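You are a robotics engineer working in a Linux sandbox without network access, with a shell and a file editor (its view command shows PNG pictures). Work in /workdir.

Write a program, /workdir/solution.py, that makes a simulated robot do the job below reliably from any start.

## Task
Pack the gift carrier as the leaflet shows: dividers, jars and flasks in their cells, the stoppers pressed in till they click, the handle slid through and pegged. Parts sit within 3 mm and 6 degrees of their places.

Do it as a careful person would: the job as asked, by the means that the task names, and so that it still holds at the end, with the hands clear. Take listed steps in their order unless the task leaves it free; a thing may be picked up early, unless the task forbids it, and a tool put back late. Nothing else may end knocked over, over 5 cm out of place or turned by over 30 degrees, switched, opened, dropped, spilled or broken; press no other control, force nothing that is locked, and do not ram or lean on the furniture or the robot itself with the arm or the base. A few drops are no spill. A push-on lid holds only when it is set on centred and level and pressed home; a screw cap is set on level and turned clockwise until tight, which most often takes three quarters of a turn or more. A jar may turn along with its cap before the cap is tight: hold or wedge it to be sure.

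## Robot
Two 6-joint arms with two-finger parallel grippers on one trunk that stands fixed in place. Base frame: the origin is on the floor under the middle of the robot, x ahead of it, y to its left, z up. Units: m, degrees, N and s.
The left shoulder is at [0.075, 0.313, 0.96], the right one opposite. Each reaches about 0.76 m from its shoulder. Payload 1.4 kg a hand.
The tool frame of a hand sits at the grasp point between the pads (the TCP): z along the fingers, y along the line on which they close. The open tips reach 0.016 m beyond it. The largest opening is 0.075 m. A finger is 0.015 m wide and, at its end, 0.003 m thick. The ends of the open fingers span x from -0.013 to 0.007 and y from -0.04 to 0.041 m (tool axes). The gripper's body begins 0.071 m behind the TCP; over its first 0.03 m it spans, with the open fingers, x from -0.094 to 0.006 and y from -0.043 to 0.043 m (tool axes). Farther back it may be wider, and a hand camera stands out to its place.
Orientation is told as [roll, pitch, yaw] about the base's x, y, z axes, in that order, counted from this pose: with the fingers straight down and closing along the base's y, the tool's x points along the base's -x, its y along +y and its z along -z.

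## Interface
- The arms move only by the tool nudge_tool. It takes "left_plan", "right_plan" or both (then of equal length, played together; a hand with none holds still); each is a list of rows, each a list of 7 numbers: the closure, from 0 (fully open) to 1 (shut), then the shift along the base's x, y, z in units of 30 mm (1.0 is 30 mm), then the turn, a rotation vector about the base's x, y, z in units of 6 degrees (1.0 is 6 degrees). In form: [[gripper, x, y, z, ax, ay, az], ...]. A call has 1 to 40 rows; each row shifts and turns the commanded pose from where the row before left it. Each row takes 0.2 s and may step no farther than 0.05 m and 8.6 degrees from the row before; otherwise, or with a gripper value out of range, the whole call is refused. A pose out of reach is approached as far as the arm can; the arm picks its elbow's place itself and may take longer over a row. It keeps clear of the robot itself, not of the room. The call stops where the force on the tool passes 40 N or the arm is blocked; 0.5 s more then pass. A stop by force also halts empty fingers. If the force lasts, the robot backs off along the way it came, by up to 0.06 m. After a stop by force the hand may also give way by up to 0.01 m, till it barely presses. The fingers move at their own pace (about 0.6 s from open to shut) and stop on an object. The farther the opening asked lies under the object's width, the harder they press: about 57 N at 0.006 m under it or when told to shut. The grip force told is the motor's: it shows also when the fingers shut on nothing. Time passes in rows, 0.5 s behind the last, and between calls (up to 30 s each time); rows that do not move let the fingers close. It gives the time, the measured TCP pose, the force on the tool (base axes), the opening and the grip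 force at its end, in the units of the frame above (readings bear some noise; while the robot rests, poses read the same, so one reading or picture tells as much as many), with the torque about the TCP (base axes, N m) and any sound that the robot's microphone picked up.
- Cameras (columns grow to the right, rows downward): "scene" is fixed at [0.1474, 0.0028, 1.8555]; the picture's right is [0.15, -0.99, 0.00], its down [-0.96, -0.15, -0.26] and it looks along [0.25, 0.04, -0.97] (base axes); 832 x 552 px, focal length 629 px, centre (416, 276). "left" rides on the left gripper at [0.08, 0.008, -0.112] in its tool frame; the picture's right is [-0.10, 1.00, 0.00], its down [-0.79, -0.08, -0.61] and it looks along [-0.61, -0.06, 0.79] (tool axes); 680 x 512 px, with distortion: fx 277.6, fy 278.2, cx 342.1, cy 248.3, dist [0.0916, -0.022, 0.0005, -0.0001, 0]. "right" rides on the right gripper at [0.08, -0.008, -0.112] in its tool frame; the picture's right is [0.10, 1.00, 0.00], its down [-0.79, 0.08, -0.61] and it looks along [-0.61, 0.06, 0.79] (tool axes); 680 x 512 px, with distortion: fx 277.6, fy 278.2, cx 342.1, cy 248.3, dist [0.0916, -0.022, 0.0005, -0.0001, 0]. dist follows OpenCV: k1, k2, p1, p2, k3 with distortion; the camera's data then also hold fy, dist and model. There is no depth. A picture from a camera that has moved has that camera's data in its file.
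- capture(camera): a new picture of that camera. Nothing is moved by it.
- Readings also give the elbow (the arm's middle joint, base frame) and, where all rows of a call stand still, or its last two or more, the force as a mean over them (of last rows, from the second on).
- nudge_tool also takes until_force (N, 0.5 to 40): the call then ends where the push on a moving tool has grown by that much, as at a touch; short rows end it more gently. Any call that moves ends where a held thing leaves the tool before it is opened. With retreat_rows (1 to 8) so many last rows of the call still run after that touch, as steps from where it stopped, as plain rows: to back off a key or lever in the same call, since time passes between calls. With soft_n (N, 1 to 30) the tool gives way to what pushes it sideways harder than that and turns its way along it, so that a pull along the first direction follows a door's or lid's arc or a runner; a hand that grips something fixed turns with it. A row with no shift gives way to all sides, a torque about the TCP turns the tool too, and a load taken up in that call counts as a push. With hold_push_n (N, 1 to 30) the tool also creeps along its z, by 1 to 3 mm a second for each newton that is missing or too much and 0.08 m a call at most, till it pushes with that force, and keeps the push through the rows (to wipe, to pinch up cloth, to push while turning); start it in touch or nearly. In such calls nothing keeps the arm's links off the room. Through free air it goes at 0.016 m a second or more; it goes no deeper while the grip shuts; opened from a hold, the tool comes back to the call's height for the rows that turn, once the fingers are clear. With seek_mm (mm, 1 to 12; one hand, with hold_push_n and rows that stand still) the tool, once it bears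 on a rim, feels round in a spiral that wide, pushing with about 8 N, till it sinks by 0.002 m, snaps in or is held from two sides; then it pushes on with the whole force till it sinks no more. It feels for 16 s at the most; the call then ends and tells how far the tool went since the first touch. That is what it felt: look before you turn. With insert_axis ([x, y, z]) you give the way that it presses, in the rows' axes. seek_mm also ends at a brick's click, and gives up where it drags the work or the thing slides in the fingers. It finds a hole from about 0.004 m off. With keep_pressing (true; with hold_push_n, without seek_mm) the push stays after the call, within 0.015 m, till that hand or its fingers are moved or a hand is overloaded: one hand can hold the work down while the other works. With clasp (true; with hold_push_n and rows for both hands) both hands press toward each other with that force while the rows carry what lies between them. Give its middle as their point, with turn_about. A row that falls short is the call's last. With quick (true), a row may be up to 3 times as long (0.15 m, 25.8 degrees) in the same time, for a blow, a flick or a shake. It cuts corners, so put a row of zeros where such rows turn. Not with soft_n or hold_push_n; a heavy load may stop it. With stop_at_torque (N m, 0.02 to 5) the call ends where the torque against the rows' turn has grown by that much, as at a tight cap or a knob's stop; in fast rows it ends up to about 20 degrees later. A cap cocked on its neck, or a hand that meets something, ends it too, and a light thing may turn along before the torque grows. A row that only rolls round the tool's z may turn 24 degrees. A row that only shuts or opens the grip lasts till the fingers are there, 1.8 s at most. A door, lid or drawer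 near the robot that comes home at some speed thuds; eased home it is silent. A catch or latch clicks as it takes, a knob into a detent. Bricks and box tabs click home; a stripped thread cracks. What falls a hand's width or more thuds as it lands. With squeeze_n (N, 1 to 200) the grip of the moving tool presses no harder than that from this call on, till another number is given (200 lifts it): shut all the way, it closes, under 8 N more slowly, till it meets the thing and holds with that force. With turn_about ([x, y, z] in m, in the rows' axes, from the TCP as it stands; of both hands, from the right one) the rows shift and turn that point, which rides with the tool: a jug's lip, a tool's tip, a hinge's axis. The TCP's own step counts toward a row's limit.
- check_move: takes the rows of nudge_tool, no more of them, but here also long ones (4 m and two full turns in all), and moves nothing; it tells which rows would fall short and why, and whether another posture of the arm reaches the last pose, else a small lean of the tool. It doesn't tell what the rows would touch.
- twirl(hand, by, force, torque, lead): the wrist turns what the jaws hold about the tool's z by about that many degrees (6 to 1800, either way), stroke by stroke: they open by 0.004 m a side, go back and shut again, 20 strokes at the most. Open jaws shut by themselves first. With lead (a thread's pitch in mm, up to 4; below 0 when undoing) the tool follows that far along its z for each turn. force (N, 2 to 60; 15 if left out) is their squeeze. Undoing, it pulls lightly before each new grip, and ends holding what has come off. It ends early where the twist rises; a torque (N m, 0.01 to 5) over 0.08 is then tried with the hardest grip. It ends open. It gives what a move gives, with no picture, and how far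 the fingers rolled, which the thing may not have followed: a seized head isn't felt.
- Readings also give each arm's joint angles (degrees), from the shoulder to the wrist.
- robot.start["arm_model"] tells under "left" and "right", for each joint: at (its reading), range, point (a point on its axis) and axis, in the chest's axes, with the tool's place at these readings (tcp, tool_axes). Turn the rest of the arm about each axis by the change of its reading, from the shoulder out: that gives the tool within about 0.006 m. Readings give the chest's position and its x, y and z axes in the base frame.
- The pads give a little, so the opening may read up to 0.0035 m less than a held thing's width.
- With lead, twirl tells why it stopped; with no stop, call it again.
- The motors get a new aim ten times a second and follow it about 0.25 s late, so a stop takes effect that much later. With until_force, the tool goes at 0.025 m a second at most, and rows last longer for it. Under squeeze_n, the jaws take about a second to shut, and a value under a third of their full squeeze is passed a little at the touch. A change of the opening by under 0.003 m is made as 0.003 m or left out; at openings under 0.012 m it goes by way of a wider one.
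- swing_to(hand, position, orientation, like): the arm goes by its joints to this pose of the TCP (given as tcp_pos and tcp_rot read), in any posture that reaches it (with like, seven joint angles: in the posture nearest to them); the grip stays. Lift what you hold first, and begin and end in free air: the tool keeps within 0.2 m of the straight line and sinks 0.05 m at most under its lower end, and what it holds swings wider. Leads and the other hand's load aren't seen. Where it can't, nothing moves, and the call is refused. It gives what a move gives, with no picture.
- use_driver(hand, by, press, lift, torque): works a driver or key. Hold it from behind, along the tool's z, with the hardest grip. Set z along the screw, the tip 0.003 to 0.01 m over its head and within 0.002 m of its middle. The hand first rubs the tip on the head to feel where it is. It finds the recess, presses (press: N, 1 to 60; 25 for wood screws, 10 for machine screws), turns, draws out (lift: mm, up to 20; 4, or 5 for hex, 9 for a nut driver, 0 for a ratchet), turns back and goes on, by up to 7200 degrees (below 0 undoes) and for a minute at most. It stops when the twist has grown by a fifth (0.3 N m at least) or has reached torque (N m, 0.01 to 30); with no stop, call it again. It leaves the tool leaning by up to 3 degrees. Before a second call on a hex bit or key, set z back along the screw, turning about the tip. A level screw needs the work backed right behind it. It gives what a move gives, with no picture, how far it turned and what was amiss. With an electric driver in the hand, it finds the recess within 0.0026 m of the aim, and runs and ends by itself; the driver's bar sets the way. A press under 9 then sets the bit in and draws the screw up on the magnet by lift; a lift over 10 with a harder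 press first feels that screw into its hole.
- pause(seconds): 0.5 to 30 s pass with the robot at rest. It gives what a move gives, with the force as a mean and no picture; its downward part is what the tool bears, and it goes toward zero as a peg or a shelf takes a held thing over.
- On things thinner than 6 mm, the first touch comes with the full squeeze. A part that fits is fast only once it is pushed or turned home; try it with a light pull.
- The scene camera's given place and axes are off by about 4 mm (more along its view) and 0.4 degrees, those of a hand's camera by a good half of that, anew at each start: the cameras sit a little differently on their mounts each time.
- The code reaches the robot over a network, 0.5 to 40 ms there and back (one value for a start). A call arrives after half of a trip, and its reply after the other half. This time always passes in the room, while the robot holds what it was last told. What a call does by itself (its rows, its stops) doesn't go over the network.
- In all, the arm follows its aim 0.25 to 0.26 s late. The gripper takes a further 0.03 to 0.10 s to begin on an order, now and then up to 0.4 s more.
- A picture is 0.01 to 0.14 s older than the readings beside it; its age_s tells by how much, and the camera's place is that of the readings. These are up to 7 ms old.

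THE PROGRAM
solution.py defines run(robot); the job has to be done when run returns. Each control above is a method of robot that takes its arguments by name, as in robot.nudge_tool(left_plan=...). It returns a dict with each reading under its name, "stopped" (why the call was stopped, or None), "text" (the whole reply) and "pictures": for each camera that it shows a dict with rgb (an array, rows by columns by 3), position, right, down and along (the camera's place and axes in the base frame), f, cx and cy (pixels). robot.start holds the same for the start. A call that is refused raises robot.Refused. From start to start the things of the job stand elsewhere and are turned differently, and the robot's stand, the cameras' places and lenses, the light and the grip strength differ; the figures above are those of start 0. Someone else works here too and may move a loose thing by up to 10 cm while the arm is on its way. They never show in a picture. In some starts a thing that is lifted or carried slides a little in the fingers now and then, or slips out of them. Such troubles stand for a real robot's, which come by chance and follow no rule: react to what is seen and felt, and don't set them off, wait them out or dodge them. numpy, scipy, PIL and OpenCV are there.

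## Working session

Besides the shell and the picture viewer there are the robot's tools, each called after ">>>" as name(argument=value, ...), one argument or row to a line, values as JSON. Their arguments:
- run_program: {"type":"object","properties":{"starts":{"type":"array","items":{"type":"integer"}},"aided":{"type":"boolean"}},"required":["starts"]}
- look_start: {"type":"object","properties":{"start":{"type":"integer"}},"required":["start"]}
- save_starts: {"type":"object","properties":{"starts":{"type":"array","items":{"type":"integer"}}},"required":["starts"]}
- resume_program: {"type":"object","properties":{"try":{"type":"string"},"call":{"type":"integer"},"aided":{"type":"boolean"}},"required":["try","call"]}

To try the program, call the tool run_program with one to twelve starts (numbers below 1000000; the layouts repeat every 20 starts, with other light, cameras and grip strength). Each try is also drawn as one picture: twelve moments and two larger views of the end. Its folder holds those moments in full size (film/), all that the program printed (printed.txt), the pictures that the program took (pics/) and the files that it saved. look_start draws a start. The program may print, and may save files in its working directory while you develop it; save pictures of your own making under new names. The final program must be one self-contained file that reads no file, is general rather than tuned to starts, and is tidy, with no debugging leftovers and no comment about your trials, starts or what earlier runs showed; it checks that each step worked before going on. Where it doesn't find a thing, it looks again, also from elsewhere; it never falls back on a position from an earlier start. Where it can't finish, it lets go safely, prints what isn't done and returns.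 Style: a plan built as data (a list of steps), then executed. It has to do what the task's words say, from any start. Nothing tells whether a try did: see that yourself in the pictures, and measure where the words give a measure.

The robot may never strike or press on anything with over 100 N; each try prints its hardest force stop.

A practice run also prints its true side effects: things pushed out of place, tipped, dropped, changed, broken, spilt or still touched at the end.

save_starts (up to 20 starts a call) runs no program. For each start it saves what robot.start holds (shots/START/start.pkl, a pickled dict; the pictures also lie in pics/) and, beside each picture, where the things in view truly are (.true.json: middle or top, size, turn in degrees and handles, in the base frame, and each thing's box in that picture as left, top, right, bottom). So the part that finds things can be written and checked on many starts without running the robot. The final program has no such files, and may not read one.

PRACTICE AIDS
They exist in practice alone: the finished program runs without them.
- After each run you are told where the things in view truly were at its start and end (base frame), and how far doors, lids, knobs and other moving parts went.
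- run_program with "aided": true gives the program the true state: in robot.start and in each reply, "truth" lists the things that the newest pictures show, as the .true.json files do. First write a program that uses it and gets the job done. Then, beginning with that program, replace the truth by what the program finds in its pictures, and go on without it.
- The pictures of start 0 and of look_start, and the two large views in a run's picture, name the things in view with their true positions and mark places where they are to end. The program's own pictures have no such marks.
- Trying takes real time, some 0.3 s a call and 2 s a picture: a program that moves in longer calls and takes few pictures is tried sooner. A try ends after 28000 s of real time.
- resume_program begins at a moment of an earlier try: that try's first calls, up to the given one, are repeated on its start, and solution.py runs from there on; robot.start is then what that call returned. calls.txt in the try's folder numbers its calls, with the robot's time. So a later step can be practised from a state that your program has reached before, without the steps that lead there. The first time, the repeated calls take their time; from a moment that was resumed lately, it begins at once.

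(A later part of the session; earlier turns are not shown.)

>>> run_program(
  starts=[1,2,3,6,7,9,10,12,13,14,15,17],
  aided=true,
)

```text
start 1: the program ran to its end; ended at 100 s after 51 calls; force stops 0; side effects: none; picture: runs/008_start1/film.png
truly, at the start (base frame, m): gift carrier middle [0.493, 0.04, 0.846], turned -101.0 degrees; long card divider middle [0.601, -0.252, 0.798], turned -85.0 degrees; carrier handle middle [0.452, -0.265, 0.787], turned -85.0 degrees; small ajvar jar middle [0.468, 0.232, 0.818], turned -90.0 degrees; brandy flask middle [0.568, 0.408, 0.827], turned -90.0 degrees; small plum butter jar middle [0.473, 0.453, 0.818], turned -126.0 degrees; brandy flask middle [0.568, 0.32, 0.827], turned -90.0 degrees; small apricot jar middle [0.468, 0.32, 0.818], turned -90.0 degrees; brandy flask middle [0.568, 0.232, 0.827], turned -90.0 degrees; short card divider middle [0.552, -0.256, 0.798], turned -85.0 degrees; handle peg middle [0.389, -0.235, 0.792], turned -85.0 degrees; short card divider middle [0.504, -0.26, 0.798], turned -85.0 degrees; handle peg middle [0.425, -0.321, 0.777], turned 19.0 degrees; flask stopper middle [0.351, 0.448, 0.783], turned 162.0 degrees; flask stopper middle [0.407, 0.274, 0.784], turned -5.0 degrees; flask stopper middle [0.358, 0.128, 0.773], turned -71.0 degrees
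truly, at the end (base frame, m): gift carrier middle [0.493, 0.04, 0.846], turned -101.0 degrees; long card divider middle [0.601, -0.252, 0.798], turned -85.0 degrees; carrier handle middle [0.452, -0.265, 0.787], turned -85.0 degrees; small ajvar jar middle [0.468, 0.232, 0.818], turned -90.0 degrees; brandy flask middle [0.568, 0.408, 0.827], turned -90.0 degrees; small plum butter jar middle [0.473, 0.453, 0.818], turned -126.0 degrees; brandy flask middle [0.568, 0.32, 0.827], turned -90.0 degrees; small apricot jar middle [0.468, 0.32, 0.818], turned -90.0 degrees; brandy flask middle [0.568, 0.232, 0.827], turned -90.0 degrees; short card divider middle [0.552, -0.256, 0.798], turned -85.0 degrees; handle peg middle [0.389, -0.235, 0.792], turned -85.0 degrees; short card divider middle [0.504, -0.26, 0.798], turned -85.0 degrees; handle peg middle [0.425, -0.321, 0.777], turned 19.0 degrees; flask stopper middle [0.351, 0.448, 0.783], turned 162.0 degrees; flask stopper middle [0.407, 0.274, 0.784], turned -5.0 degrees; flask stopper middle [0.358, 0.128, 0.773], turned -71.0 degrees
tour 77.09155583381653 100.2

start 2: the program ran to its end; ended at 99 s after 51 calls; force stops 0; side effects: none; picture: runs/008_start2/film.png
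truly, at the start (base frame, m): gift carrier middle [0.406, 0.036, 0.846], turned -66.0 degrees; long card divider middle [0.554, -0.296, 0.798], turned -96.0 degrees; carrier handle middle [0.405, -0.279, 0.787], turned -96.0 degrees; small ajvar jar middle [0.411, 0.211, 0.818], turned 5.0 degrees; brandy flask middle [0.551, 0.53, 0.787], turned -178.0 degrees; small plum butter jar middle [0.418, 0.408, 0.818], turned -90.0 degrees; brandy flask middle [0.516, 0.356, 0.827], turned 144.0 degrees; small apricot jar middle [0.406, 0.321, 0.818], turned 0.0 degrees; brandy flask middle [0.507, 0.209, 0.827], turned 99.0 degrees; short card divider middle [0.505, -0.29, 0.798], turned -96.0 degrees; handle peg middle [0.319, -0.388, 0.777], turned 177.0 degrees; short card divider middle [0.457, -0.285, 0.798], turned -96.0 degrees; handle peg middle [0.475, -0.38, 0.777], turned 53.0 degrees; flask stopper middle [0.36, 0.421, 0.784], turned 15.0 degrees; flask stopper middle [0.284, 0.369, 0.772], turned 70.0 degrees; flask stopper middle [0.482, 0.425, 0.783], turned -141.0 degrees
truly, at the end (base frame, m): gift carrier middle [0.406, 0.036, 0.846], turned -66.0 degrees; long card divider middle [0.554, -0.296, 0.798], turned -96.0 degrees; carrier handle middle [0.405, -0.279, 0.787], turned -96.0 degrees; small ajvar jar middle [0.411, 0.211, 0.818], turned 5.0 degrees; brandy flask middle [0.551, 0.53, 0.787], turned -178.0 degrees; small plum butter jar middle [0.418, 0.408, 0.818], turned -90.0 degrees; brandy flask middle [0.516, 0.356, 0.827], turned 144.0 degrees; small apricot jar middle [0.406, 0.321, 0.818], turned 0.0 degrees; brandy flask middle [0.507, 0.209, 0.827], turned 99.0 degrees; short card divider middle [0.505, -0.29, 0.798], turned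 -96.0 degrees; handle peg middle [0.319, -0.388, 0.777], turned 177.0 degrees; short card divider middle [0.457, -0.285, 0.798], turned -96.0 degrees; handle peg middle [0.475, -0.38, 0.777], turned 53.0 degrees; flask stopper middle [0.36, 0.421, 0.784], turned 15.0 degrees; flask stopper middle [0.284, 0.369, 0.772], turned 70.0 degrees; flask stopper middle [0.482, 0.425, 0.783], turned -141.0 degrees
tour 72.98617339134216 99.2

start 3: the program ran to its end; ended at 100 s after 51 calls; force stops 0; side effects: none; picture: runs/008_start3/film.png
truly, at the start (base frame, m): gift carrier middle [0.345, 0.007, 0.846], turned -72.0 degrees; long card divider middle [0.494, -0.303, 0.798], turned -95.0 degrees; carrier handle middle [0.323, -0.315, 0.787], turned 85.0 degrees; small ajvar jar middle [0.398, 0.225, 0.818], turned -179.0 degrees; brandy flask middle [0.531, 0.479, 0.822], turned 93.0 degrees; small plum butter jar middle [0.368, 0.408, 0.818], turned -90.0 degrees; brandy flask middle [0.443, 0.375, 0.827], turned -16.0 degrees; small apricot jar middle [0.368, 0.32, 0.818], turned -90.0 degrees; brandy flask middle [0.468, 0.232, 0.827], turned -90.0 degrees; short card divider middle [0.444, -0.299, 0.798], turned -95.0 degrees; handle peg middle [0.45, -0.408, 0.777], turned -111.0 degrees; short card divider middle [0.396, -0.294, 0.798], turned -95.0 degrees; handle peg middle [0.391, -0.392, 0.777], turned -51.0 degrees; flask stopper middle [0.307, 0.406, 0.784], turned 166.0 degrees; flask stopper middle [0.25, 0.327, 0.783], turned -143.0 degrees; flask stopper middle [0.239, 0.206, 0.773], turned 99.0 degrees
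truly, at the end (base frame, m): gift carrier middle [0.345, 0.007, 0.846], turned -72.0 degrees; long card divider middle [0.494, -0.303, 0.798], turned -95.0 degrees; carrier handle middle [0.323, -0.315, 0.787], turned 85.0 degrees; small ajvar jar middle [0.398, 0.225, 0.818], turned -179.0 degrees; brandy flask middle [0.531, 0.479, 0.822], turned 93.0 degrees; small plum butter jar middle [0.368, 0.408, 0.818], turned -90.0 degrees; brandy flask middle [0.443, 0.375, 0.827], turned -16.0 degrees; small apricot jar middle [0.368, 0.32, 0.818], turned -90.0 degrees; brandy flask middle [0.468, 0.232, 0.827], turned -90.0 degrees; short card divider middle [0.444, -0.299, 0.798], turned -95.0 degrees; handle peg middle [0.45, -0.408, 0.777], turned -111.0 degrees; short card divider middle [0.396, -0.294, 0.798], turned -95.0 degrees; handle peg middle [0.391, -0.392, 0.777], turned -51.0 degrees; flask stopper middle [0.307, 0.406, 0.784], turned 166.0 degrees; flask stopper middle [0.25, 0.327, 0.783], turned -143.0 degrees; flask stopper middle [0.239, 0.206, 0.773], turned 99.0 degrees
tour 72.18231058120728 99.9

start 6: the program ran to its end; ended at 101 s after 51 calls; force stops 0; side effects: none; picture: runs/008_start6/film.png
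truly, at the start (base frame, m): gift carrier middle [0.426, 0.081, 0.846], turned -76.0 degrees; long card divider middle [0.547, -0.198, 0.798], turned -88.0 degrees; carrier handle middle [0.397, -0.202, 0.787], turned -88.0 degrees; small ajvar jar middle [0.436, 0.267, 0.818], turned 15.0 degrees; brandy flask middle [0.521, 0.59, 0.787], turned 2.0 degrees; small plum butter jar middle [0.428, 0.573, 0.788], turned 2.0 degrees; brandy flask middle [0.518, 0.37, 0.827], turned -90.0 degrees; small apricot jar middle [0.418, 0.37, 0.818], turned -90.0 degrees; brandy flask middle [0.518, 0.282, 0.827], turned -90.0 degrees; short card divider middle [0.497, -0.199, 0.798], turned -88.0 degrees; handle peg middle [0.364, -0.295, 0.777], turned -108.0 degrees; short card divider middle [0.449, -0.201, 0.798], turned -88.0 degrees; handle peg middle [0.334, -0.319, 0.777], turned 17.0 degrees; flask stopper middle [0.362, 0.447, 0.783], turned -125.0 degrees; flask stopper middle [0.333, 0.37, 0.784], turned -90.0 degrees; flask stopper middle [0.333, 0.187, 0.773], turned -60.0 degrees
truly, at the end (base frame, m): gift carrier middle [0.426, 0.081, 0.846], turned -76.0 degrees; long card divider middle [0.547, -0.198, 0.798], turned -88.0 degrees; carrier handle middle [0.397, -0.202, 0.787], turned -88.0 degrees; small ajvar jar middle [0.436, 0.267, 0.818], turned 15.0 degrees; brandy flask middle [0.521, 0.59, 0.787], turned 2.0 degrees; small plum butter jar middle [0.428, 0.573, 0.788], turned 2.0 degrees; brandy flask middle [0.518, 0.37, 0.827], turned -90.0 degrees; small apricot jar middle [0.418, 0.37, 0.818], turned -90.0 degrees; brandy flask middle [0.518, 0.282, 0.827], turned -90.0 degrees; short card divider middle [0.497, -0.199, 0.798], turned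 -88.0 degrees; handle peg middle [0.364, -0.295, 0.777], turned -108.0 degrees; short card divider middle [0.449, -0.201, 0.798], turned -88.0 degrees; handle peg middle [0.334, -0.319, 0.777], turned 17.0 degrees; flask stopper middle [0.362, 0.447, 0.783], turned -125.0 degrees; flask stopper middle [0.333, 0.37, 0.784], turned -90.0 degrees; flask stopper middle [0.333, 0.187, 0.773], turned -60.0 degrees
tour 75.91388988494873 101.0

start 7: the program ran to its end; ended at 99 s after 51 calls; force stops 0; side effects: none; picture: runs/008_start7/film.png
truly, at the start (base frame, m): gift carrier middle [0.505, -0.066, 0.846], turned -110.0 degrees; long card divider middle [0.594, -0.352, 0.798], turned -86.0 degrees; carrier handle middle [0.445, -0.362, 0.787], turned -86.0 degrees; small ajvar jar middle [0.468, 0.132, 0.818], turned -90.0 degrees; brandy flask middle [0.593, 0.344, 0.827], turned -165.0 degrees; small plum butter jar middle [0.467, 0.427, 0.788], turned -1.0 degrees; brandy flask middle [0.571, 0.242, 0.827], turned -87.0 degrees; small apricot jar middle [0.485, 0.214, 0.818], turned -79.0 degrees; brandy flask middle [0.568, 0.132, 0.827], turned -90.0 degrees; short card divider middle [0.544, -0.355, 0.798], turned -86.0 degrees; handle peg middle [0.41, -0.429, 0.777], turned 13.0 degrees; short card divider middle [0.496, -0.358, 0.798], turned -86.0 degrees; handle peg middle [0.383, -0.487, 0.777], turned -27.0 degrees; flask stopper middle [0.383, 0.308, 0.784], turned -90.0 degrees; flask stopper middle [0.338, 0.223, 0.774], turned -154.0 degrees; flask stopper middle [0.338, 0.359, 0.773], turned 31.0 degrees
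truly, at the end (base frame, m): gift carrier middle [0.505, -0.066, 0.846], turned -110.0 degrees; long card divider middle [0.594, -0.352, 0.798], turned -86.0 degrees; carrier handle middle [0.445, -0.362, 0.787], turned -86.0 degrees; small ajvar jar middle [0.468, 0.132, 0.818], turned -90.0 degrees; brandy flask middle [0.593, 0.344, 0.827], turned -165.0 degrees; small plum butter jar middle [0.467, 0.427, 0.788], turned -1.0 degrees; brandy flask middle [0.571, 0.242, 0.827], turned -87.0 degrees; small apricot jar middle [0.485, 0.214, 0.818], turned -79.0 degrees; brandy flask middle [0.568, 0.132, 0.827], turned -90.0 degrees; short card divider middle [0.544, -0.355, 0.798], turned -86.0 degrees; handle peg middle [0.41, -0.429, 0.777], turned 13.0 degrees; short card divider middle [0.496, -0.358, 0.798], turned -86.0 degrees; handle peg middle [0.383, -0.487, 0.777], turned -27.0 degrees; flask stopper middle [0.383, 0.308, 0.784], turned -90.0 degrees; flask stopper middle [0.338, 0.223, 0.774], turned -154.0 degrees; flask stopper middle [0.338, 0.359, 0.773], turned 31.0 degrees
tour 70.8572473526001 98.9

start 9: the program ran to its end; ended at 102 s after 51 calls; force stops 0; side effects: none; picture: runs/008_start9/film.png
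truly, at the start (base frame, m): gift carrier middle [0.445, 0.043, 0.846], turned -89.0 degrees; long card divider middle [0.55, -0.25, 0.798], turned -90.0 degrees; carrier handle middle [0.4, -0.251, 0.787], turned -90.0 degrees; small ajvar jar middle [0.44, 0.241, 0.818], turned -80.0 degrees; brandy flask middle [0.475, 0.452, 0.827], turned 62.0 degrees; small plum butter jar middle [0.378, 0.533, 0.788], turned 5.0 degrees; brandy flask middle [0.518, 0.32, 0.827], turned -90.0 degrees; small apricot jar middle [0.418, 0.32, 0.818], turned -90.0 degrees; brandy flask middle [0.518, 0.232, 0.827], turned -90.0 degrees; short card divider middle [0.5, -0.25, 0.798], turned -90.0 degrees; handle peg middle [0.46, -0.363, 0.777], turned 20.0 degrees; short card divider middle [0.452, -0.251, 0.798], turned -90.0 degrees; handle peg middle [0.324, -0.38, 0.777], turned 123.0 degrees; flask stopper middle [0.291, 0.459, 0.773], turned 36.0 degrees; flask stopper middle [0.307, 0.295, 0.784], turned -28.0 degrees; flask stopper middle [0.357, 0.296, 0.784], turned 103.0 degrees
truly, at the end (base frame, m): gift carrier middle [0.445, 0.043, 0.846], turned -89.0 degrees; long card divider middle [0.55, -0.25, 0.798], turned -90.0 degrees; carrier handle middle [0.4, -0.251, 0.787], turned -90.0 degrees; small ajvar jar middle [0.44, 0.241, 0.818], turned -80.0 degrees; brandy flask middle [0.475, 0.452, 0.827], turned 62.0 degrees; small plum butter jar middle [0.378, 0.533, 0.788], turned 5.0 degrees; brandy flask middle [0.518, 0.32, 0.827], turned -90.0 degrees; small apricot jar middle [0.418, 0.32, 0.818], turned -90.0 degrees; brandy flask middle [0.518, 0.232, 0.827], turned -90.0 degrees; short card divider middle [0.5, -0.25, 0.798], turned -90.0 degrees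; handle peg middle [0.46, -0.363, 0.777], turned 20.0 degrees; short card divider middle [0.452, -0.251, 0.798], turned -90.0 degrees; handle peg middle [0.324, -0.38, 0.777], turned 123.0 degrees; flask stopper middle [0.291, 0.459, 0.773], turned 36.0 degrees; flask stopper middle [0.307, 0.295, 0.784], turned -28.0 degrees; flask stopper middle [0.357, 0.296, 0.784], turned 103.0 degrees
tour 72.1999123096466 101.5

start 10: the program ran to its end; ended at 101 s after 51 calls; force stops 0; side effects: none; picture: runs/008_start10/film.png
truly, at the start (base frame, m): gift carrier middle [0.425, 0.036, 0.846], turned -93.0 degrees; long card divider middle [0.492, -0.233, 0.798], turned -85.0 degrees; carrier handle middle [0.343, -0.247, 0.787], turned -85.0 degrees; small ajvar jar middle [0.368, 0.232, 0.818], turned -90.0 degrees; brandy flask middle [0.457, 0.42, 0.827], turned -92.0 degrees; small plum butter jar middle [0.37, 0.446, 0.818], turned 111.0 degrees; brandy flask middle [0.468, 0.32, 0.827], turned -90.0 degrees; small apricot jar middle [0.358, 0.315, 0.818], turned 64.0 degrees; brandy flask middle [0.473, 0.204, 0.827], turned 86.0 degrees; short card divider middle [0.443, -0.238, 0.798], turned -85.0 degrees; handle peg middle [0.309, -0.24, 0.777], turned -166.0 degrees; short card divider middle [0.395, -0.242, 0.798], turned -85.0 degrees; handle peg middle [0.308, -0.363, 0.777], turned -157.0 degrees; flask stopper middle [0.256, 0.219, 0.784], turned -61.0 degrees; flask stopper middle [0.225, 0.304, 0.771], turned -59.0 degrees; flask stopper middle [0.264, 0.465, 0.773], turned 37.0 degrees
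truly, at the end (base frame, m): gift carrier middle [0.425, 0.036, 0.846], turned -93.0 degrees; long card divider middle [0.492, -0.233, 0.798], turned -85.0 degrees; carrier handle middle [0.343, -0.247, 0.787], turned -85.0 degrees; small ajvar jar middle [0.368, 0.232, 0.818], turned -90.0 degrees; brandy flask middle [0.457, 0.42, 0.827], turned -92.0 degrees; small plum butter jar middle [0.37, 0.446, 0.818], turned 111.0 degrees; brandy flask middle [0.468, 0.32, 0.827], turned -90.0 degrees; small apricot jar middle [0.358, 0.315, 0.818], turned 64.0 degrees; brandy flask middle [0.473, 0.204, 0.827], turned 86.0 degrees; short card divider middle [0.443, -0.238, 0.798], turned -85.0 degrees; handle peg middle [0.309, -0.24, 0.777], turned -166.0 degrees; short card divider middle [0.395, -0.242, 0.798], turned -85.0 degrees; handle peg middle [0.308, -0.363, 0.777], turned -157.0 degrees; flask stopper middle [0.256, 0.219, 0.784], turned -61.0 degrees; flask stopper middle [0.225, 0.304, 0.771], turned -59.0 degrees; flask stopper middle [0.264, 0.465, 0.773], turned 37.0 degrees
tour 75.79392457008362 100.9

start 12: the program ran to its end; ended at 101 s after 51 calls; force stops 0; side effects: none; picture: runs/008_start12/film.png
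truly, at the start (base frame, m): gift carrier middle [0.432, 0.008, 0.846], turned -101.0 degrees; long card divider middle [0.543, -0.265, 0.798], turned -90.0 degrees; carrier handle middle [0.393, -0.265, 0.787], turned -90.0 degrees; small ajvar jar middle [0.401, 0.248, 0.818], turned -88.0 degrees; brandy flask middle [0.509, 0.43, 0.827], turned 147.0 degrees; small plum butter jar middle [0.409, 0.441, 0.818], turned -108.0 degrees; brandy flask middle [0.514, 0.328, 0.827], turned -86.0 degrees; small apricot jar middle [0.414, 0.322, 0.818], turned -86.0 degrees; brandy flask middle [0.501, 0.206, 0.827], turned -61.0 degrees; short card divider middle [0.493, -0.265, 0.798], turned -90.0 degrees; handle peg middle [0.35, -0.397, 0.777], turned -11.0 degrees; short card divider middle [0.445, -0.265, 0.798], turned -90.0 degrees; handle peg middle [0.309, -0.382, 0.777], turned -58.0 degrees; flask stopper middle [0.294, 0.121, 0.773], turned -115.0 degrees; flask stopper middle [0.329, 0.317, 0.784], turned -86.0 degrees; flask stopper middle [0.334, 0.229, 0.784], turned -86.0 degrees
truly, at the end (base frame, m): gift carrier middle [0.432, 0.008, 0.846], turned -101.0 degrees; long card divider middle [0.543, -0.265, 0.798], turned -90.0 degrees; carrier handle middle [0.393, -0.265, 0.787], turned -90.0 degrees; small ajvar jar middle [0.401, 0.248, 0.818], turned -88.0 degrees; brandy flask middle [0.509, 0.43, 0.827], turned 147.0 degrees; small plum butter jar middle [0.409, 0.441, 0.818], turned -108.0 degrees; brandy flask middle [0.514, 0.328, 0.827], turned -86.0 degrees; small apricot jar middle [0.414, 0.322, 0.818], turned -86.0 degrees; brandy flask middle [0.501, 0.206, 0.827], turned -61.0 degrees; short card divider middle [0.493, -0.265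, 0.798], turned -90.0 degrees; handle peg middle [0.35, -0.397, 0.777], turned -11.0 degrees; short card divider middle [0.445, -0.265, 0.798], turned -90.0 degrees; handle peg middle [0.309, -0.382, 0.777], turned -58.0 degrees; flask stopper middle [0.294, 0.121, 0.773], turned -115.0 degrees; flask stopper middle [0.329, 0.317, 0.784], turned -86.0 degrees; flask stopper middle [0.334, 0.229, 0.784], turned -86.0 degrees
tour 75.80320334434509 101.1

start 13: the program ran to its end; ended at 102 s after 51 calls; force stops 0; side effects: none; picture: runs/008_start13/film.png
truly, at the start (base frame, m): gift carrier middle [0.431, 0.123, 0.846], turned -85.0 degrees; long card divider middle [0.549, -0.153, 0.798], turned -85.0 degrees; carrier handle middle [0.399, -0.165, 0.787], turned -85.0 degrees; small ajvar jar middle [0.395, 0.312, 0.818], turned 99.0 degrees; brandy flask middle [0.517, 0.538, 0.827], turned -143.0 degrees; small plum butter jar middle [0.418, 0.508, 0.818], turned -90.0 degrees; brandy flask middle [0.518, 0.42, 0.827], turned -90.0 degrees; small apricot jar middle [0.418, 0.42, 0.818], turned -90.0 degrees; brandy flask middle [0.518, 0.332, 0.827], turned -90.0 degrees; short card divider middle [0.499, -0.157, 0.798], turned -85.0 degrees; handle peg middle [0.337, -0.135, 0.792], turned -85.0 degrees; short card divider middle [0.451, -0.161, 0.798], turned -85.0 degrees; handle peg middle [0.449, -0.281, 0.777], turned -86.0 degrees; flask stopper middle [0.274, 0.542, 0.771], turned -163.0 degrees; flask stopper middle [0.341, 0.552, 0.783], turned -156.0 degrees; flask stopper middle [0.308, 0.384, 0.784], turned 50.0 degrees
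truly, at the end (base frame, m): gift carrier middle [0.431, 0.123, 0.846], turned -85.0 degrees; long card divider middle [0.549, -0.153, 0.798], turned -85.0 degrees; carrier handle middle [0.399, -0.165, 0.787], turned -85.0 degrees; small ajvar jar middle [0.395, 0.312, 0.818], turned 99.0 degrees; brandy flask middle [0.517, 0.538, 0.827], turned -143.0 degrees; small plum butter jar middle [0.418, 0.508, 0.818], turned -90.0 degrees; brandy flask middle [0.518, 0.42, 0.827], turned -90.0 degrees; small apricot jar middle [0.418, 0.42, 0.818], turned -90.0 degrees; brandy flask middle [0.518, 0.332, 0.827], turned -90.0 degrees; short card divider middle [0.499, -0.157, 0.798], turned -85.0 degrees; handle peg middle [0.337, -0.135, 0.792], turned -85.0 degrees; short card divider middle [0.451, -0.161, 0.798], turned -85.0 degrees; handle peg middle [0.449, -0.281, 0.777], turned -86.0 degrees; flask stopper middle [0.274, 0.542, 0.771], turned -163.0 degrees; flask stopper middle [0.341, 0.552, 0.783], turned -156.0 degrees; flask stopper middle [0.308, 0.384, 0.784], turned 50.0 degrees
tour 77.69700050354004 101.5

start 14: the program ran to its end; ended at 101 s after 51 calls; force stops 0; side effects: none; picture: runs/008_start14/film.png
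truly, at the start (base frame, m): gift carrier middle [0.523, -0.01, 0.846], turned -90.0 degrees; long card divider middle [0.599, -0.288, 0.798], turned -91.0 degrees; carrier handle middle [0.458, -0.407, 0.783], turned -98.0 degrees; small ajvar jar middle [0.472, 0.183, 0.818], turned -91.0 degrees; brandy flask middle [0.564, 0.38, 0.827], turned -175.0 degrees; small plum butter jar middle [0.472, 0.388, 0.818], turned -113.0 degrees; brandy flask middle [0.554, 0.282, 0.827], turned -61.0 degrees; small apricot jar middle [0.475, 0.271, 0.818], turned -91.0 degrees; brandy flask middle [0.572, 0.181, 0.827], turned -91.0 degrees; short card divider middle [0.549, -0.287, 0.798], turned -91.0 degrees; handle peg middle [0.414, -0.265, 0.777], turned -179.0 degrees; short card divider middle [0.501, -0.285, 0.798], turned -91.0 degrees; handle peg middle [0.41, -0.391, 0.777], turned -127.0 degrees; flask stopper middle [0.376, 0.395, 0.784], turned -81.0 degrees; flask stopper middle [0.366, 0.313, 0.784], turned -67.0 degrees; flask stopper middle [0.363, 0.169, 0.784], turned 48.0 degrees
truly, at the end (base frame, m): gift carrier middle [0.523, -0.01, 0.846], turned -90.0 degrees; long card divider middle [0.599, -0.288, 0.798], turned -91.0 degrees; carrier handle middle [0.458, -0.407, 0.783], turned -98.0 degrees; small ajvar jar middle [0.472, 0.183, 0.818], turned -91.0 degrees; brandy flask middle [0.564, 0.38, 0.827], turned -175.0 degrees; small plum butter jar middle [0.472, 0.388, 0.818], turned -113.0 degrees; brandy flask middle [0.554, 0.282, 0.827], turned -61.0 degrees; small apricot jar middle [0.475, 0.271, 0.818], turned -91.0 degrees; brandy flask middle [0.572, 0.181, 0.827], turned -91.0 degrees; short card divider middle [0.549, -0.287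, 0.798], turned -91.0 degrees; handle peg middle [0.414, -0.265, 0.777], turned -179.0 degrees; short card divider middle [0.501, -0.285, 0.798], turned -91.0 degrees; handle peg middle [0.41, -0.391, 0.777], turned -127.0 degrees; flask stopper middle [0.376, 0.395, 0.784], turned -81.0 degrees; flask stopper middle [0.366, 0.313, 0.784], turned -67.0 degrees; flask stopper middle [0.363, 0.169, 0.784], turned 48.0 degrees
tour 75.75092029571533 100.5

start 15: the program ran to its end; ended at 100 s after 51 calls; force stops 0; side effects: none; picture: runs/008_start15/film.png
truly, at the start (base frame, m): gift carrier middle [0.475, 0.054, 0.846], turned -89.0 degrees; long card divider middle [0.553, -0.244, 0.798], turned -84.0 degrees; carrier handle middle [0.404, -0.26, 0.787], turned -84.0 degrees; small ajvar jar middle [0.418, 0.232, 0.818], turned -90.0 degrees; brandy flask middle [0.509, 0.537, 0.787], turned 180.0 degrees; small plum butter jar middle [0.37, 0.529, 0.788], turned 2.0 degrees; brandy flask middle [0.518, 0.32, 0.827], turned -90.0 degrees; small apricot jar middle [0.418, 0.32, 0.818], turned -90.0 degrees; brandy flask middle [0.518, 0.232, 0.827], turned -90.0 degrees; short card divider middle [0.503, -0.249, 0.798], turned -84.0 degrees; handle peg middle [0.348, -0.375, 0.777], turned -132.0 degrees; short card divider middle [0.455, -0.254, 0.798], turned -84.0 degrees; handle peg middle [0.367, -0.234, 0.777], turned -3.0 degrees; flask stopper middle [0.307, 0.465, 0.774], turned -8.0 degrees; flask stopper middle [0.288, 0.389, 0.774], turned -146.0 degrees; flask stopper middle [0.29, 0.281, 0.774], turned -171.0 degrees
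truly, at the end (base frame, m): gift carrier middle [0.475, 0.054, 0.846], turned -89.0 degrees; long card divider middle [0.553, -0.244, 0.798], turned -84.0 degrees; carrier handle middle [0.404, -0.26, 0.787], turned -84.0 degrees; small ajvar jar middle [0.418, 0.232, 0.818], turned -90.0 degrees; brandy flask middle [0.509, 0.537, 0.787], turned 180.0 degrees; small plum butter jar middle [0.37, 0.529, 0.788], turned 2.0 degrees; brandy flask middle [0.518, 0.32, 0.827], turned -90.0 degrees; small apricot jar middle [0.418, 0.32, 0.818], turned -90.0 degrees; brandy flask middle [0.518, 0.232, 0.827], turned -90.0 degrees; short card divider middle [0.503, -0.249, 0.798], turned -84.0 degrees; handle peg middle [0.348, -0.375, 0.777], turned -132.0 degrees; short card divider middle [0.455, -0.254, 0.798], turned -84.0 degrees; handle peg middle [0.367, -0.234, 0.777], turned -3.0 degrees; flask stopper middle [0.307, 0.465, 0.774], turned -8.0 degrees; flask stopper middle [0.288, 0.389, 0.774], turned -146.0 degrees; flask stopper middle [0.29, 0.281, 0.774], turned -171.0 degrees
tour 78.76201558113098 100.3

start 17: the program ran to its end; ended at 99 s after 51 calls; force stops 0; side effects: none; picture: runs/008_start17/film.png
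truly, at the start (base frame, m): gift carrier middle [0.469, 0.138, 0.846], turned -95.0 degrees; long card divider middle [0.599, -0.143, 0.798], turned -87.0 degrees; carrier handle middle [0.45, -0.151, 0.787], turned -87.0 degrees; small ajvar jar middle [0.468, 0.332, 0.818], turned -90.0 degrees; brandy flask middle [0.598, 0.55, 0.827], turned 123.0 degrees; small plum butter jar middle [0.444, 0.625, 0.788], turned 4.0 degrees; brandy flask middle [0.564, 0.398, 0.827], turned 90.0 degrees; small apricot jar middle [0.468, 0.42, 0.818], turned -90.0 degrees; brandy flask middle [0.567, 0.314, 0.827], turned 12.0 degrees; short card divider middle [0.549, -0.146, 0.798], turned -87.0 degrees; handle peg middle [0.401, -0.279, 0.777], turned 21.0 degrees; short card divider middle [0.502, -0.148, 0.798], turned -87.0 degrees; handle peg middle [0.509, -0.251, 0.777], turned 148.0 degrees; flask stopper middle [0.34, 0.501, 0.773], turned -37.0 degrees; flask stopper middle [0.523, 0.482, 0.783], turned -167.0 degrees; flask stopper middle [0.338, 0.353, 0.774], turned 8.0 degrees
truly, at the end (base frame, m): gift carrier middle [0.469, 0.138, 0.846], turned -95.0 degrees; long card divider middle [0.599, -0.143, 0.798], turned -87.0 degrees; carrier handle middle [0.45, -0.151, 0.787], turned -87.0 degrees; small ajvar jar middle [0.468, 0.332, 0.818], turned -90.0 degrees; brandy flask middle [0.598, 0.55, 0.827], turned 123.0 degrees; small plum butter jar middle [0.444, 0.625, 0.788], turned 4.0 degrees; brandy flask middle [0.564, 0.398, 0.827], turned 90.0 degrees; small apricot jar middle [0.468, 0.42, 0.818], turned -90.0 degrees; brandy flask middle [0.567, 0.314, 0.827], turned 12.0 degrees; short card divider middle [0.549, -0.146, 0.798], turned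 -87.0 degrees; handle peg middle [0.401, -0.279, 0.777], turned 21.0 degrees; short card divider middle [0.502, -0.148, 0.798], turned -87.0 degrees; handle peg middle [0.509, -0.251, 0.777], turned 148.0 degrees; flask stopper middle [0.34, 0.501, 0.773], turned -37.0 degrees; flask stopper middle [0.523, 0.482, 0.783], turned -167.0 degrees; flask stopper middle [0.338, 0.353, 0.774], turned 8.0 degrees
tour 72.99702548980713 98.5
```

```bash
cd /workdir; ls runs
```

```text
002_start0
003_start0
003_start16
004_start16
005_start16
006_start0
007_start0
008_start1
008_start10
008_start12
008_start13
008_start14
008_start15
008_start17
008_start2
008_start3
008_start6
008_start7
008_start9
```

>>> run_program(
  starts=[4,5,8,11,16,18,19],
  aided=true,
)

```text
start 4: the program ran to its end; ended at 99 s after 51 calls; force stops 0; side effects: none; picture: runs/009_start4/film.png
truly, at the start (base frame, m): gift carrier middle [0.443, 0.048, 0.846], turned -118.0 degrees; long card divider middle [0.551, -0.27, 0.798], turned -91.0 degrees; carrier handle middle [0.401, -0.267, 0.787], turned -91.0 degrees; small ajvar jar middle [0.436, 0.238, 0.818], turned 12.0 degrees; brandy flask middle [0.51, 0.419, 0.827], turned -89.0 degrees; small plum butter jar middle [0.416, 0.446, 0.818], turned -58.0 degrees; brandy flask middle [0.512, 0.331, 0.827], turned -89.0 degrees; small apricot jar middle [0.412, 0.329, 0.818], turned -89.0 degrees; brandy flask middle [0.515, 0.243, 0.827], turned -89.0 degrees; short card divider middle [0.501, -0.269, 0.798], turned -91.0 degrees; handle peg middle [0.369, -0.313, 0.777], turned 179.0 degrees; short card divider middle [0.453, -0.268, 0.798], turned -91.0 degrees; handle peg middle [0.374, -0.454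, 0.767], turned -89.0 degrees; flask stopper middle [0.294, 0.422, 0.783], turned -157.0 degrees; flask stopper middle [0.302, 0.376, 0.784], turned 0.0 degrees; flask stopper middle [0.297, 0.24, 0.783], turned -113.0 degrees
truly, at the end (base frame, m): gift carrier middle [0.443, 0.048, 0.846], turned -118.0 degrees; long card divider middle [0.551, -0.27, 0.798], turned -91.0 degrees; carrier handle middle [0.401, -0.267, 0.787], turned -91.0 degrees; small ajvar jar middle [0.436, 0.238, 0.818], turned 12.0 degrees; brandy flask middle [0.51, 0.419, 0.827], turned -89.0 degrees; small plum butter jar middle [0.416, 0.446, 0.818], turned -58.0 degrees; brandy flask middle [0.512, 0.331, 0.827], turned -89.0 degrees; small apricot jar middle [0.412, 0.329, 0.818], turned -89.0 degrees; brandy flask middle [0.515, 0.243, 0.827], turned -89.0 degrees; short card divider middle [0.501, -0.269, 0.798], turned -91.0 degrees; handle peg middle [0.369, -0.313, 0.777], turned 179.0 degrees; short card divider middle [0.453, -0.268, 0.798], turned -91.0 degrees; handle peg middle [0.374, -0.454, 0.767], turned -89.0 degrees; flask stopper middle [0.294, 0.422, 0.783], turned -157.0 degrees; flask stopper middle [0.302, 0.376, 0.784], turned 0.0 degrees; flask stopper middle [0.297, 0.24, 0.783], turned -113.0 degrees
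tour 77.3352267742157 98.7

start 5: the program ran to its end; ended at 100 s after 51 calls; force stops 0; side effects: none; picture: runs/009_start5/film.png
truly, at the start (base frame, m): gift carrier middle [0.491, -0.052, 0.846], turned -102.0 degrees; long card divider middle [0.604, -0.368, 0.798], turned -96.0 degrees; carrier handle middle [0.453, -0.414, 0.786], turned 88.0 degrees; small ajvar jar middle [0.468, 0.132, 0.818], turned -90.0 degrees; brandy flask middle [0.552, 0.324, 0.827], turned 42.0 degrees; small plum butter jar middle [0.468, 0.308, 0.818], turned -90.0 degrees; brandy flask middle [0.568, 0.22, 0.827], turned -90.0 degrees; small apricot jar middle [0.468, 0.22, 0.818], turned -90.0 degrees; brandy flask middle [0.568, 0.132, 0.827], turned -90.0 degrees; short card divider middle [0.554, -0.362, 0.798], turned -96.0 degrees; handle peg middle [0.392, -0.462, 0.777], turned 30.0 degrees; short card divider middle [0.507, -0.357, 0.798], turned -96.0 degrees; handle peg middle [0.537, -0.448, 0.777], turned -8.0 degrees; flask stopper middle [0.36, 0.283, 0.784], turned -137.0 degrees; flask stopper middle [0.354, 0.195, 0.783], turned 89.0 degrees; flask stopper middle [0.364, 0.089, 0.783], turned 174.0 degrees
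truly, at the end (base frame, m): gift carrier middle [0.491, -0.052, 0.846], turned -102.0 degrees; long card divider middle [0.604, -0.368, 0.798], turned -96.0 degrees; carrier handle middle [0.453, -0.414, 0.786], turned 88.0 degrees; small ajvar jar middle [0.468, 0.132, 0.818], turned -90.0 degrees; brandy flask middle [0.552, 0.324, 0.827], turned 42.0 degrees; small plum butter jar middle [0.468, 0.308, 0.818], turned -90.0 degrees; brandy flask middle [0.568, 0.22, 0.827], turned -90.0 degrees; small apricot jar middle [0.468, 0.22, 0.818], turned -90.0 degrees; brandy flask middle [0.568, 0.132, 0.827], turned -90.0 degrees; short card divider middle [0.554, -0.362, 0.798], turned -96.0 degrees; handle peg middle [0.392, -0.462, 0.777], turned 30.0 degrees; short card divider middle [0.507, -0.357, 0.798], turned -96.0 degrees; handle peg middle [0.537, -0.448, 0.777], turned -8.0 degrees; flask stopper middle [0.36, 0.283, 0.784], turned -137.0 degrees; flask stopper middle [0.354, 0.195, 0.783], turned 89.0 degrees; flask stopper middle [0.364, 0.089, 0.783], turned 174.0 degrees
tour 72.21631145477295 99.7

start 8: the program ran to its end; ended at 100 s after 51 calls; force stops 0; side effects: none; picture: runs/009_start8/film.png
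truly, at the start (base frame, m): gift carrier middle [0.465, 0.037, 0.846], turned -116.0 degrees; long card divider middle [0.603, -0.276, 0.798], turned -95.0 degrees; carrier handle middle [0.453, -0.263, 0.787], turned -95.0 degrees; small ajvar jar middle [0.474, 0.244, 0.818], turned 162.0 degrees; brandy flask middle [0.552, 0.408, 0.827], turned 159.0 degrees; small plum butter jar middle [0.468, 0.408, 0.818], turned -90.0 degrees; brandy flask middle [0.568, 0.32, 0.827], turned -90.0 degrees; small apricot jar middle [0.468, 0.32, 0.818], turned -90.0 degrees; brandy flask middle [0.568, 0.232, 0.827], turned -90.0 degrees; short card divider middle [0.553, -0.272, 0.798], turned -95.0 degrees; handle peg middle [0.377, -0.348, 0.777], turned -15.0 degrees; short card divider middle [0.505, -0.267, 0.798], turned -95.0 degrees; handle peg middle [0.551, -0.367, 0.777], turned -146.0 degrees; flask stopper middle [0.34, 0.26, 0.773], turned 114.0 degrees; flask stopper middle [0.381, 0.463, 0.773], turned 140.0 degrees; flask stopper middle [0.349, 0.362, 0.783], turned -114.0 degrees
truly, at the end (base frame, m): gift carrier middle [0.465, 0.037, 0.846], turned -116.0 degrees; long card divider middle [0.603, -0.276, 0.798], turned -95.0 degrees; carrier handle middle [0.453, -0.263, 0.787], turned -95.0 degrees; small ajvar jar middle [0.474, 0.244, 0.818], turned 162.0 degrees; brandy flask middle [0.552, 0.408, 0.827], turned 159.0 degrees; small plum butter jar middle [0.468, 0.408, 0.818], turned -90.0 degrees; brandy flask middle [0.568, 0.32, 0.827], turned -90.0 degrees; small apricot jar middle [0.468, 0.32, 0.818], turned -90.0 degrees; brandy flask middle [0.568, 0.232, 0.827], turned -90.0 degrees; short card divider middle [0.553, -0.272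, 0.798], turned -95.0 degrees; handle peg middle [0.377, -0.348, 0.777], turned -15.0 degrees; short card divider middle [0.505, -0.267, 0.798], turned -95.0 degrees; handle peg middle [0.551, -0.367, 0.777], turned -146.0 degrees; flask stopper middle [0.34, 0.26, 0.773], turned 114.0 degrees; flask stopper middle [0.381, 0.463, 0.773], turned 140.0 degrees; flask stopper middle [0.349, 0.362, 0.783], turned -114.0 degrees
tour 73.96141695976257 100.0

start 11: the program ran to its end; ended at 99 s after 51 calls; force stops 0; side effects: none; picture: runs/009_start11/film.png
truly, at the start (base frame, m): gift carrier middle [0.432, -0.081, 0.846], turned -100.0 degrees; long card divider middle [0.558, -0.368, 0.798], turned -92.0 degrees; carrier handle middle [0.408, -0.363, 0.787], turned -92.0 degrees; small ajvar jar middle [0.414, 0.127, 0.818], turned -93.0 degrees; brandy flask middle [0.523, 0.297, 0.827], turned -93.0 degrees; small plum butter jar middle [0.44, 0.344, 0.818], turned -27.0 degrees; brandy flask middle [0.511, 0.193, 0.827], turned 62.0 degrees; small apricot jar middle [0.419, 0.214, 0.818], turned -93.0 degrees; brandy flask middle [0.499, 0.091, 0.827], turned 52.0 degrees; short card divider middle [0.508, -0.367, 0.798], turned -92.0 degrees; handle peg middle [0.331, -0.452, 0.777], turned -55.0 degrees; short card divider middle [0.46, -0.365, 0.798], turned -92.0 degrees; handle peg middle [0.369, -0.49, 0.777], turned -15.0 degrees; flask stopper middle [0.306, 0.314, 0.783], turned -101.0 degrees; flask stopper middle [0.334, 0.219, 0.784], turned -93.0 degrees; flask stopper middle [0.329, 0.131, 0.784], turned -93.0 degrees
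truly, at the end (base frame, m): gift carrier middle [0.432, -0.081, 0.846], turned -100.0 degrees; long card divider middle [0.558, -0.368, 0.798], turned -92.0 degrees; carrier handle middle [0.408, -0.363, 0.787], turned -92.0 degrees; small ajvar jar middle [0.414, 0.127, 0.818], turned -93.0 degrees; brandy flask middle [0.523, 0.297, 0.827], turned -93.0 degrees; small plum butter jar middle [0.44, 0.344, 0.818], turned -27.0 degrees; brandy flask middle [0.511, 0.193, 0.827], turned 62.0 degrees; small apricot jar middle [0.419, 0.214, 0.818], turned -93.0 degrees; brandy flask middle [0.499, 0.091, 0.827], turned 52.0 degrees; short card divider middle [0.508, -0.367, 0.798], turned -92.0 degrees; handle peg middle [0.331, -0.452, 0.777], turned -55.0 degrees; short card divider middle [0.46, -0.365, 0.798], turned -92.0 degrees; handle peg middle [0.369, -0.49, 0.777], turned -15.0 degrees; flask stopper middle [0.306, 0.314, 0.783], turned -101.0 degrees; flask stopper middle [0.334, 0.219, 0.784], turned -93.0 degrees; flask stopper middle [0.329, 0.131, 0.784], turned -93.0 degrees
tour 76.36250877380371 98.6

start 16: the program ran to its end; ended at 100 s after 51 calls; force stops 0; side effects: none; picture: runs/009_start16/film.png
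truly, at the start (base frame, m): gift carrier middle [0.437, 0.033, 0.846], turned -102.0 degrees; long card divider middle [0.547, -0.256, 0.798], turned -94.0 degrees; carrier handle middle [0.397, -0.246, 0.787], turned -94.0 degrees; small ajvar jar middle [0.418, 0.282, 0.818], turned -90.0 degrees; brandy flask middle [0.518, 0.458, 0.827], turned -90.0 degrees; small plum butter jar middle [0.437, 0.49, 0.818], turned -55.0 degrees; brandy flask middle [0.518, 0.37, 0.827], turned -90.0 degrees; small apricot jar middle [0.399, 0.379, 0.818], turned -177.0 degrees; brandy flask middle [0.518, 0.282, 0.827], turned -90.0 degrees; short card divider middle [0.497, -0.253, 0.798], turned -94.0 degrees; handle peg middle [0.358, -0.338, 0.777], turned -35.0 degrees; short card divider middle [0.449, -0.25, 0.798], turned -94.0 degrees; handle peg middle [0.419, -0.331, 0.777], turned -2.0 degrees; flask stopper middle [0.299, 0.451, 0.783], turned 55.0 degrees; flask stopper middle [0.333, 0.37, 0.784], turned -90.0 degrees; flask stopper middle [0.333, 0.282, 0.784], turned -90.0 degrees
truly, at the end (base frame, m): gift carrier middle [0.437, 0.033, 0.846], turned -102.0 degrees; long card divider middle [0.547, -0.256, 0.798], turned -94.0 degrees; carrier handle middle [0.397, -0.246, 0.787], turned -94.0 degrees; small ajvar jar middle [0.418, 0.282, 0.818], turned -90.0 degrees; brandy flask middle [0.518, 0.458, 0.827], turned -90.0 degrees; small plum butter jar middle [0.437, 0.49, 0.818], turned -55.0 degrees; brandy flask middle [0.518, 0.37, 0.827], turned -90.0 degrees; small apricot jar middle [0.399, 0.379, 0.818], turned -177.0 degrees; brandy flask middle [0.518, 0.282, 0.827], turned -90.0 degrees; short card divider middle [0.497, -0.253,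 0.798], turned -94.0 degrees; handle peg middle [0.358, -0.338, 0.777], turned -35.0 degrees; short card divider middle [0.449, -0.25, 0.798], turned -94.0 degrees; handle peg middle [0.419, -0.331, 0.777], turned -2.0 degrees; flask stopper middle [0.299, 0.451, 0.783], turned 55.0 degrees; flask stopper middle [0.333, 0.37, 0.784], turned -90.0 degrees; flask stopper middle [0.333, 0.282, 0.784], turned -90.0 degrees
tour 74.64386820793152 99.6

start 18: the program ran to its end; ended at 98 s after 51 calls; force stops 0; side effects: none; picture: runs/009_start18/film.png
truly, at the start (base frame, m): gift carrier middle [0.434, 0.046, 0.846], turned -88.0 degrees; long card divider middle [0.543, -0.221, 0.798], turned -91.0 degrees; carrier handle middle [0.393, -0.217, 0.787], turned -91.0 degrees; small ajvar jar middle [0.442, 0.289, 0.818], turned -73.0 degrees; brandy flask middle [0.525, 0.49, 0.827], turned -96.0 degrees; small plum butter jar middle [0.405, 0.483, 0.818], turned 160.0 degrees; brandy flask middle [0.524, 0.364, 0.827], turned -93.0 degrees; small apricot jar middle [0.424, 0.369, 0.818], turned -93.0 degrees; brandy flask middle [0.52, 0.276, 0.827], turned -93.0 degrees; short card divider middle [0.493, -0.22, 0.798], turned -91.0 degrees; handle peg middle [0.312, -0.283, 0.792], turned -154.0 degrees; short card divider middle [0.445, -0.219, 0.798], turned -91.0 degrees; handle peg middle [0.452, -0.334, 0.777], turned -51.0 degrees; flask stopper middle [0.341, 0.248, 0.783], turned -176.0 degrees; flask stopper middle [0.339, 0.373, 0.784], turned -93.0 degrees; flask stopper middle [0.337, 0.507, 0.783], turned 43.0 degrees
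truly, at the end (base frame, m): gift carrier middle [0.434, 0.046, 0.846], turned -88.0 degrees; long card divider middle [0.543, -0.221, 0.798], turned -91.0 degrees; carrier handle middle [0.393, -0.217, 0.787], turned -91.0 degrees; small ajvar jar middle [0.442, 0.289, 0.818], turned -73.0 degrees; brandy flask middle [0.525, 0.49, 0.827], turned -96.0 degrees; small plum butter jar middle [0.405, 0.483, 0.818], turned 160.0 degrees; brandy flask middle [0.524, 0.364, 0.827], turned -93.0 degrees; small apricot jar middle [0.424, 0.369, 0.818], turned -93.0 degrees; brandy flask middle [0.52, 0.276, 0.827], turned -93.0 degrees; short card divider middle [0.493, -0.22, 0.798], turned -91.0 degrees; handle peg middle [0.312, -0.283, 0.792], turned -154.0 degrees; short card divider middle [0.445, -0.219, 0.798], turned -91.0 degrees; handle peg middle [0.452, -0.334, 0.777], turned -51.0 degrees; flask stopper middle [0.341, 0.248, 0.783], turned -176.0 degrees; flask stopper middle [0.339, 0.373, 0.784], turned -93.0 degrees; flask stopper middle [0.337, 0.507, 0.783], turned 43.0 degrees
tour 76.81393933296204 98.4

start 19: the program ran to its end; ended at 100 s after 51 calls; force stops 0; side effects: none; picture: runs/009_start19/film.png
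truly, at the start (base frame, m): gift carrier middle [0.518, -0.022, 0.846], turned -88.0 degrees; long card divider middle [0.591, -0.301, 0.798], turned -92.0 degrees; carrier handle middle [0.441, -0.295, 0.787], turned -92.0 degrees; small ajvar jar middle [0.463, 0.181, 0.818], turned -87.0 degrees; brandy flask middle [0.549, 0.379, 0.827], turned -81.0 degrees; small plum butter jar middle [0.439, 0.387, 0.818], turned 21.0 degrees; brandy flask middle [0.558, 0.275, 0.827], turned -87.0 degrees; small apricot jar middle [0.477, 0.276, 0.818], turned -89.0 degrees; brandy flask middle [0.544, 0.154, 0.827], turned -55.0 degrees; short card divider middle [0.541, -0.299, 0.798], turned -92.0 degrees; handle peg middle [0.4, -0.366, 0.777], turned 110.0 degrees; short card divider middle [0.493, -0.297, 0.798], turned -92.0 degrees; handle peg middle [0.555, -0.4, 0.777], turned -147.0 degrees; flask stopper middle [0.351, 0.193, 0.784], turned 89.0 degrees; flask stopper middle [0.395, 0.312, 0.784], turned 158.0 degrees; flask stopper middle [0.61, 0.401, 0.773], turned -141.0 degrees
truly, at the end (base frame, m): gift carrier middle [0.518, -0.022, 0.846], turned -88.0 degrees; long card divider middle [0.591, -0.301, 0.798], turned -92.0 degrees; carrier handle middle [0.441, -0.295, 0.787], turned -92.0 degrees; small ajvar jar middle [0.463, 0.181, 0.818], turned -87.0 degrees; brandy flask middle [0.549, 0.379, 0.827], turned -81.0 degrees; small plum butter jar middle [0.439, 0.387, 0.818], turned 21.0 degrees; brandy flask middle [0.558, 0.275, 0.827], turned -87.0 degrees; small apricot jar middle [0.477, 0.276, 0.818], turned -89.0 degrees; brandy flask middle [0.544, 0.154, 0.827], turned -55.0 degrees; short card divider middle [0.541, -0.299,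 0.798], turned -92.0 degrees; handle peg middle [0.4, -0.366, 0.777], turned 110.0 degrees; short card divider middle [0.493, -0.297, 0.798], turned -92.0 degrees; handle peg middle [0.555, -0.4, 0.777], turned -147.0 degrees; flask stopper middle [0.351, 0.193, 0.784], turned 89.0 degrees; flask stopper middle [0.395, 0.312, 0.784], turned 158.0 degrees; flask stopper middle [0.61, 0.401, 0.773], turned -141.0 degrees
tour 74.90829038619995 99.5
```

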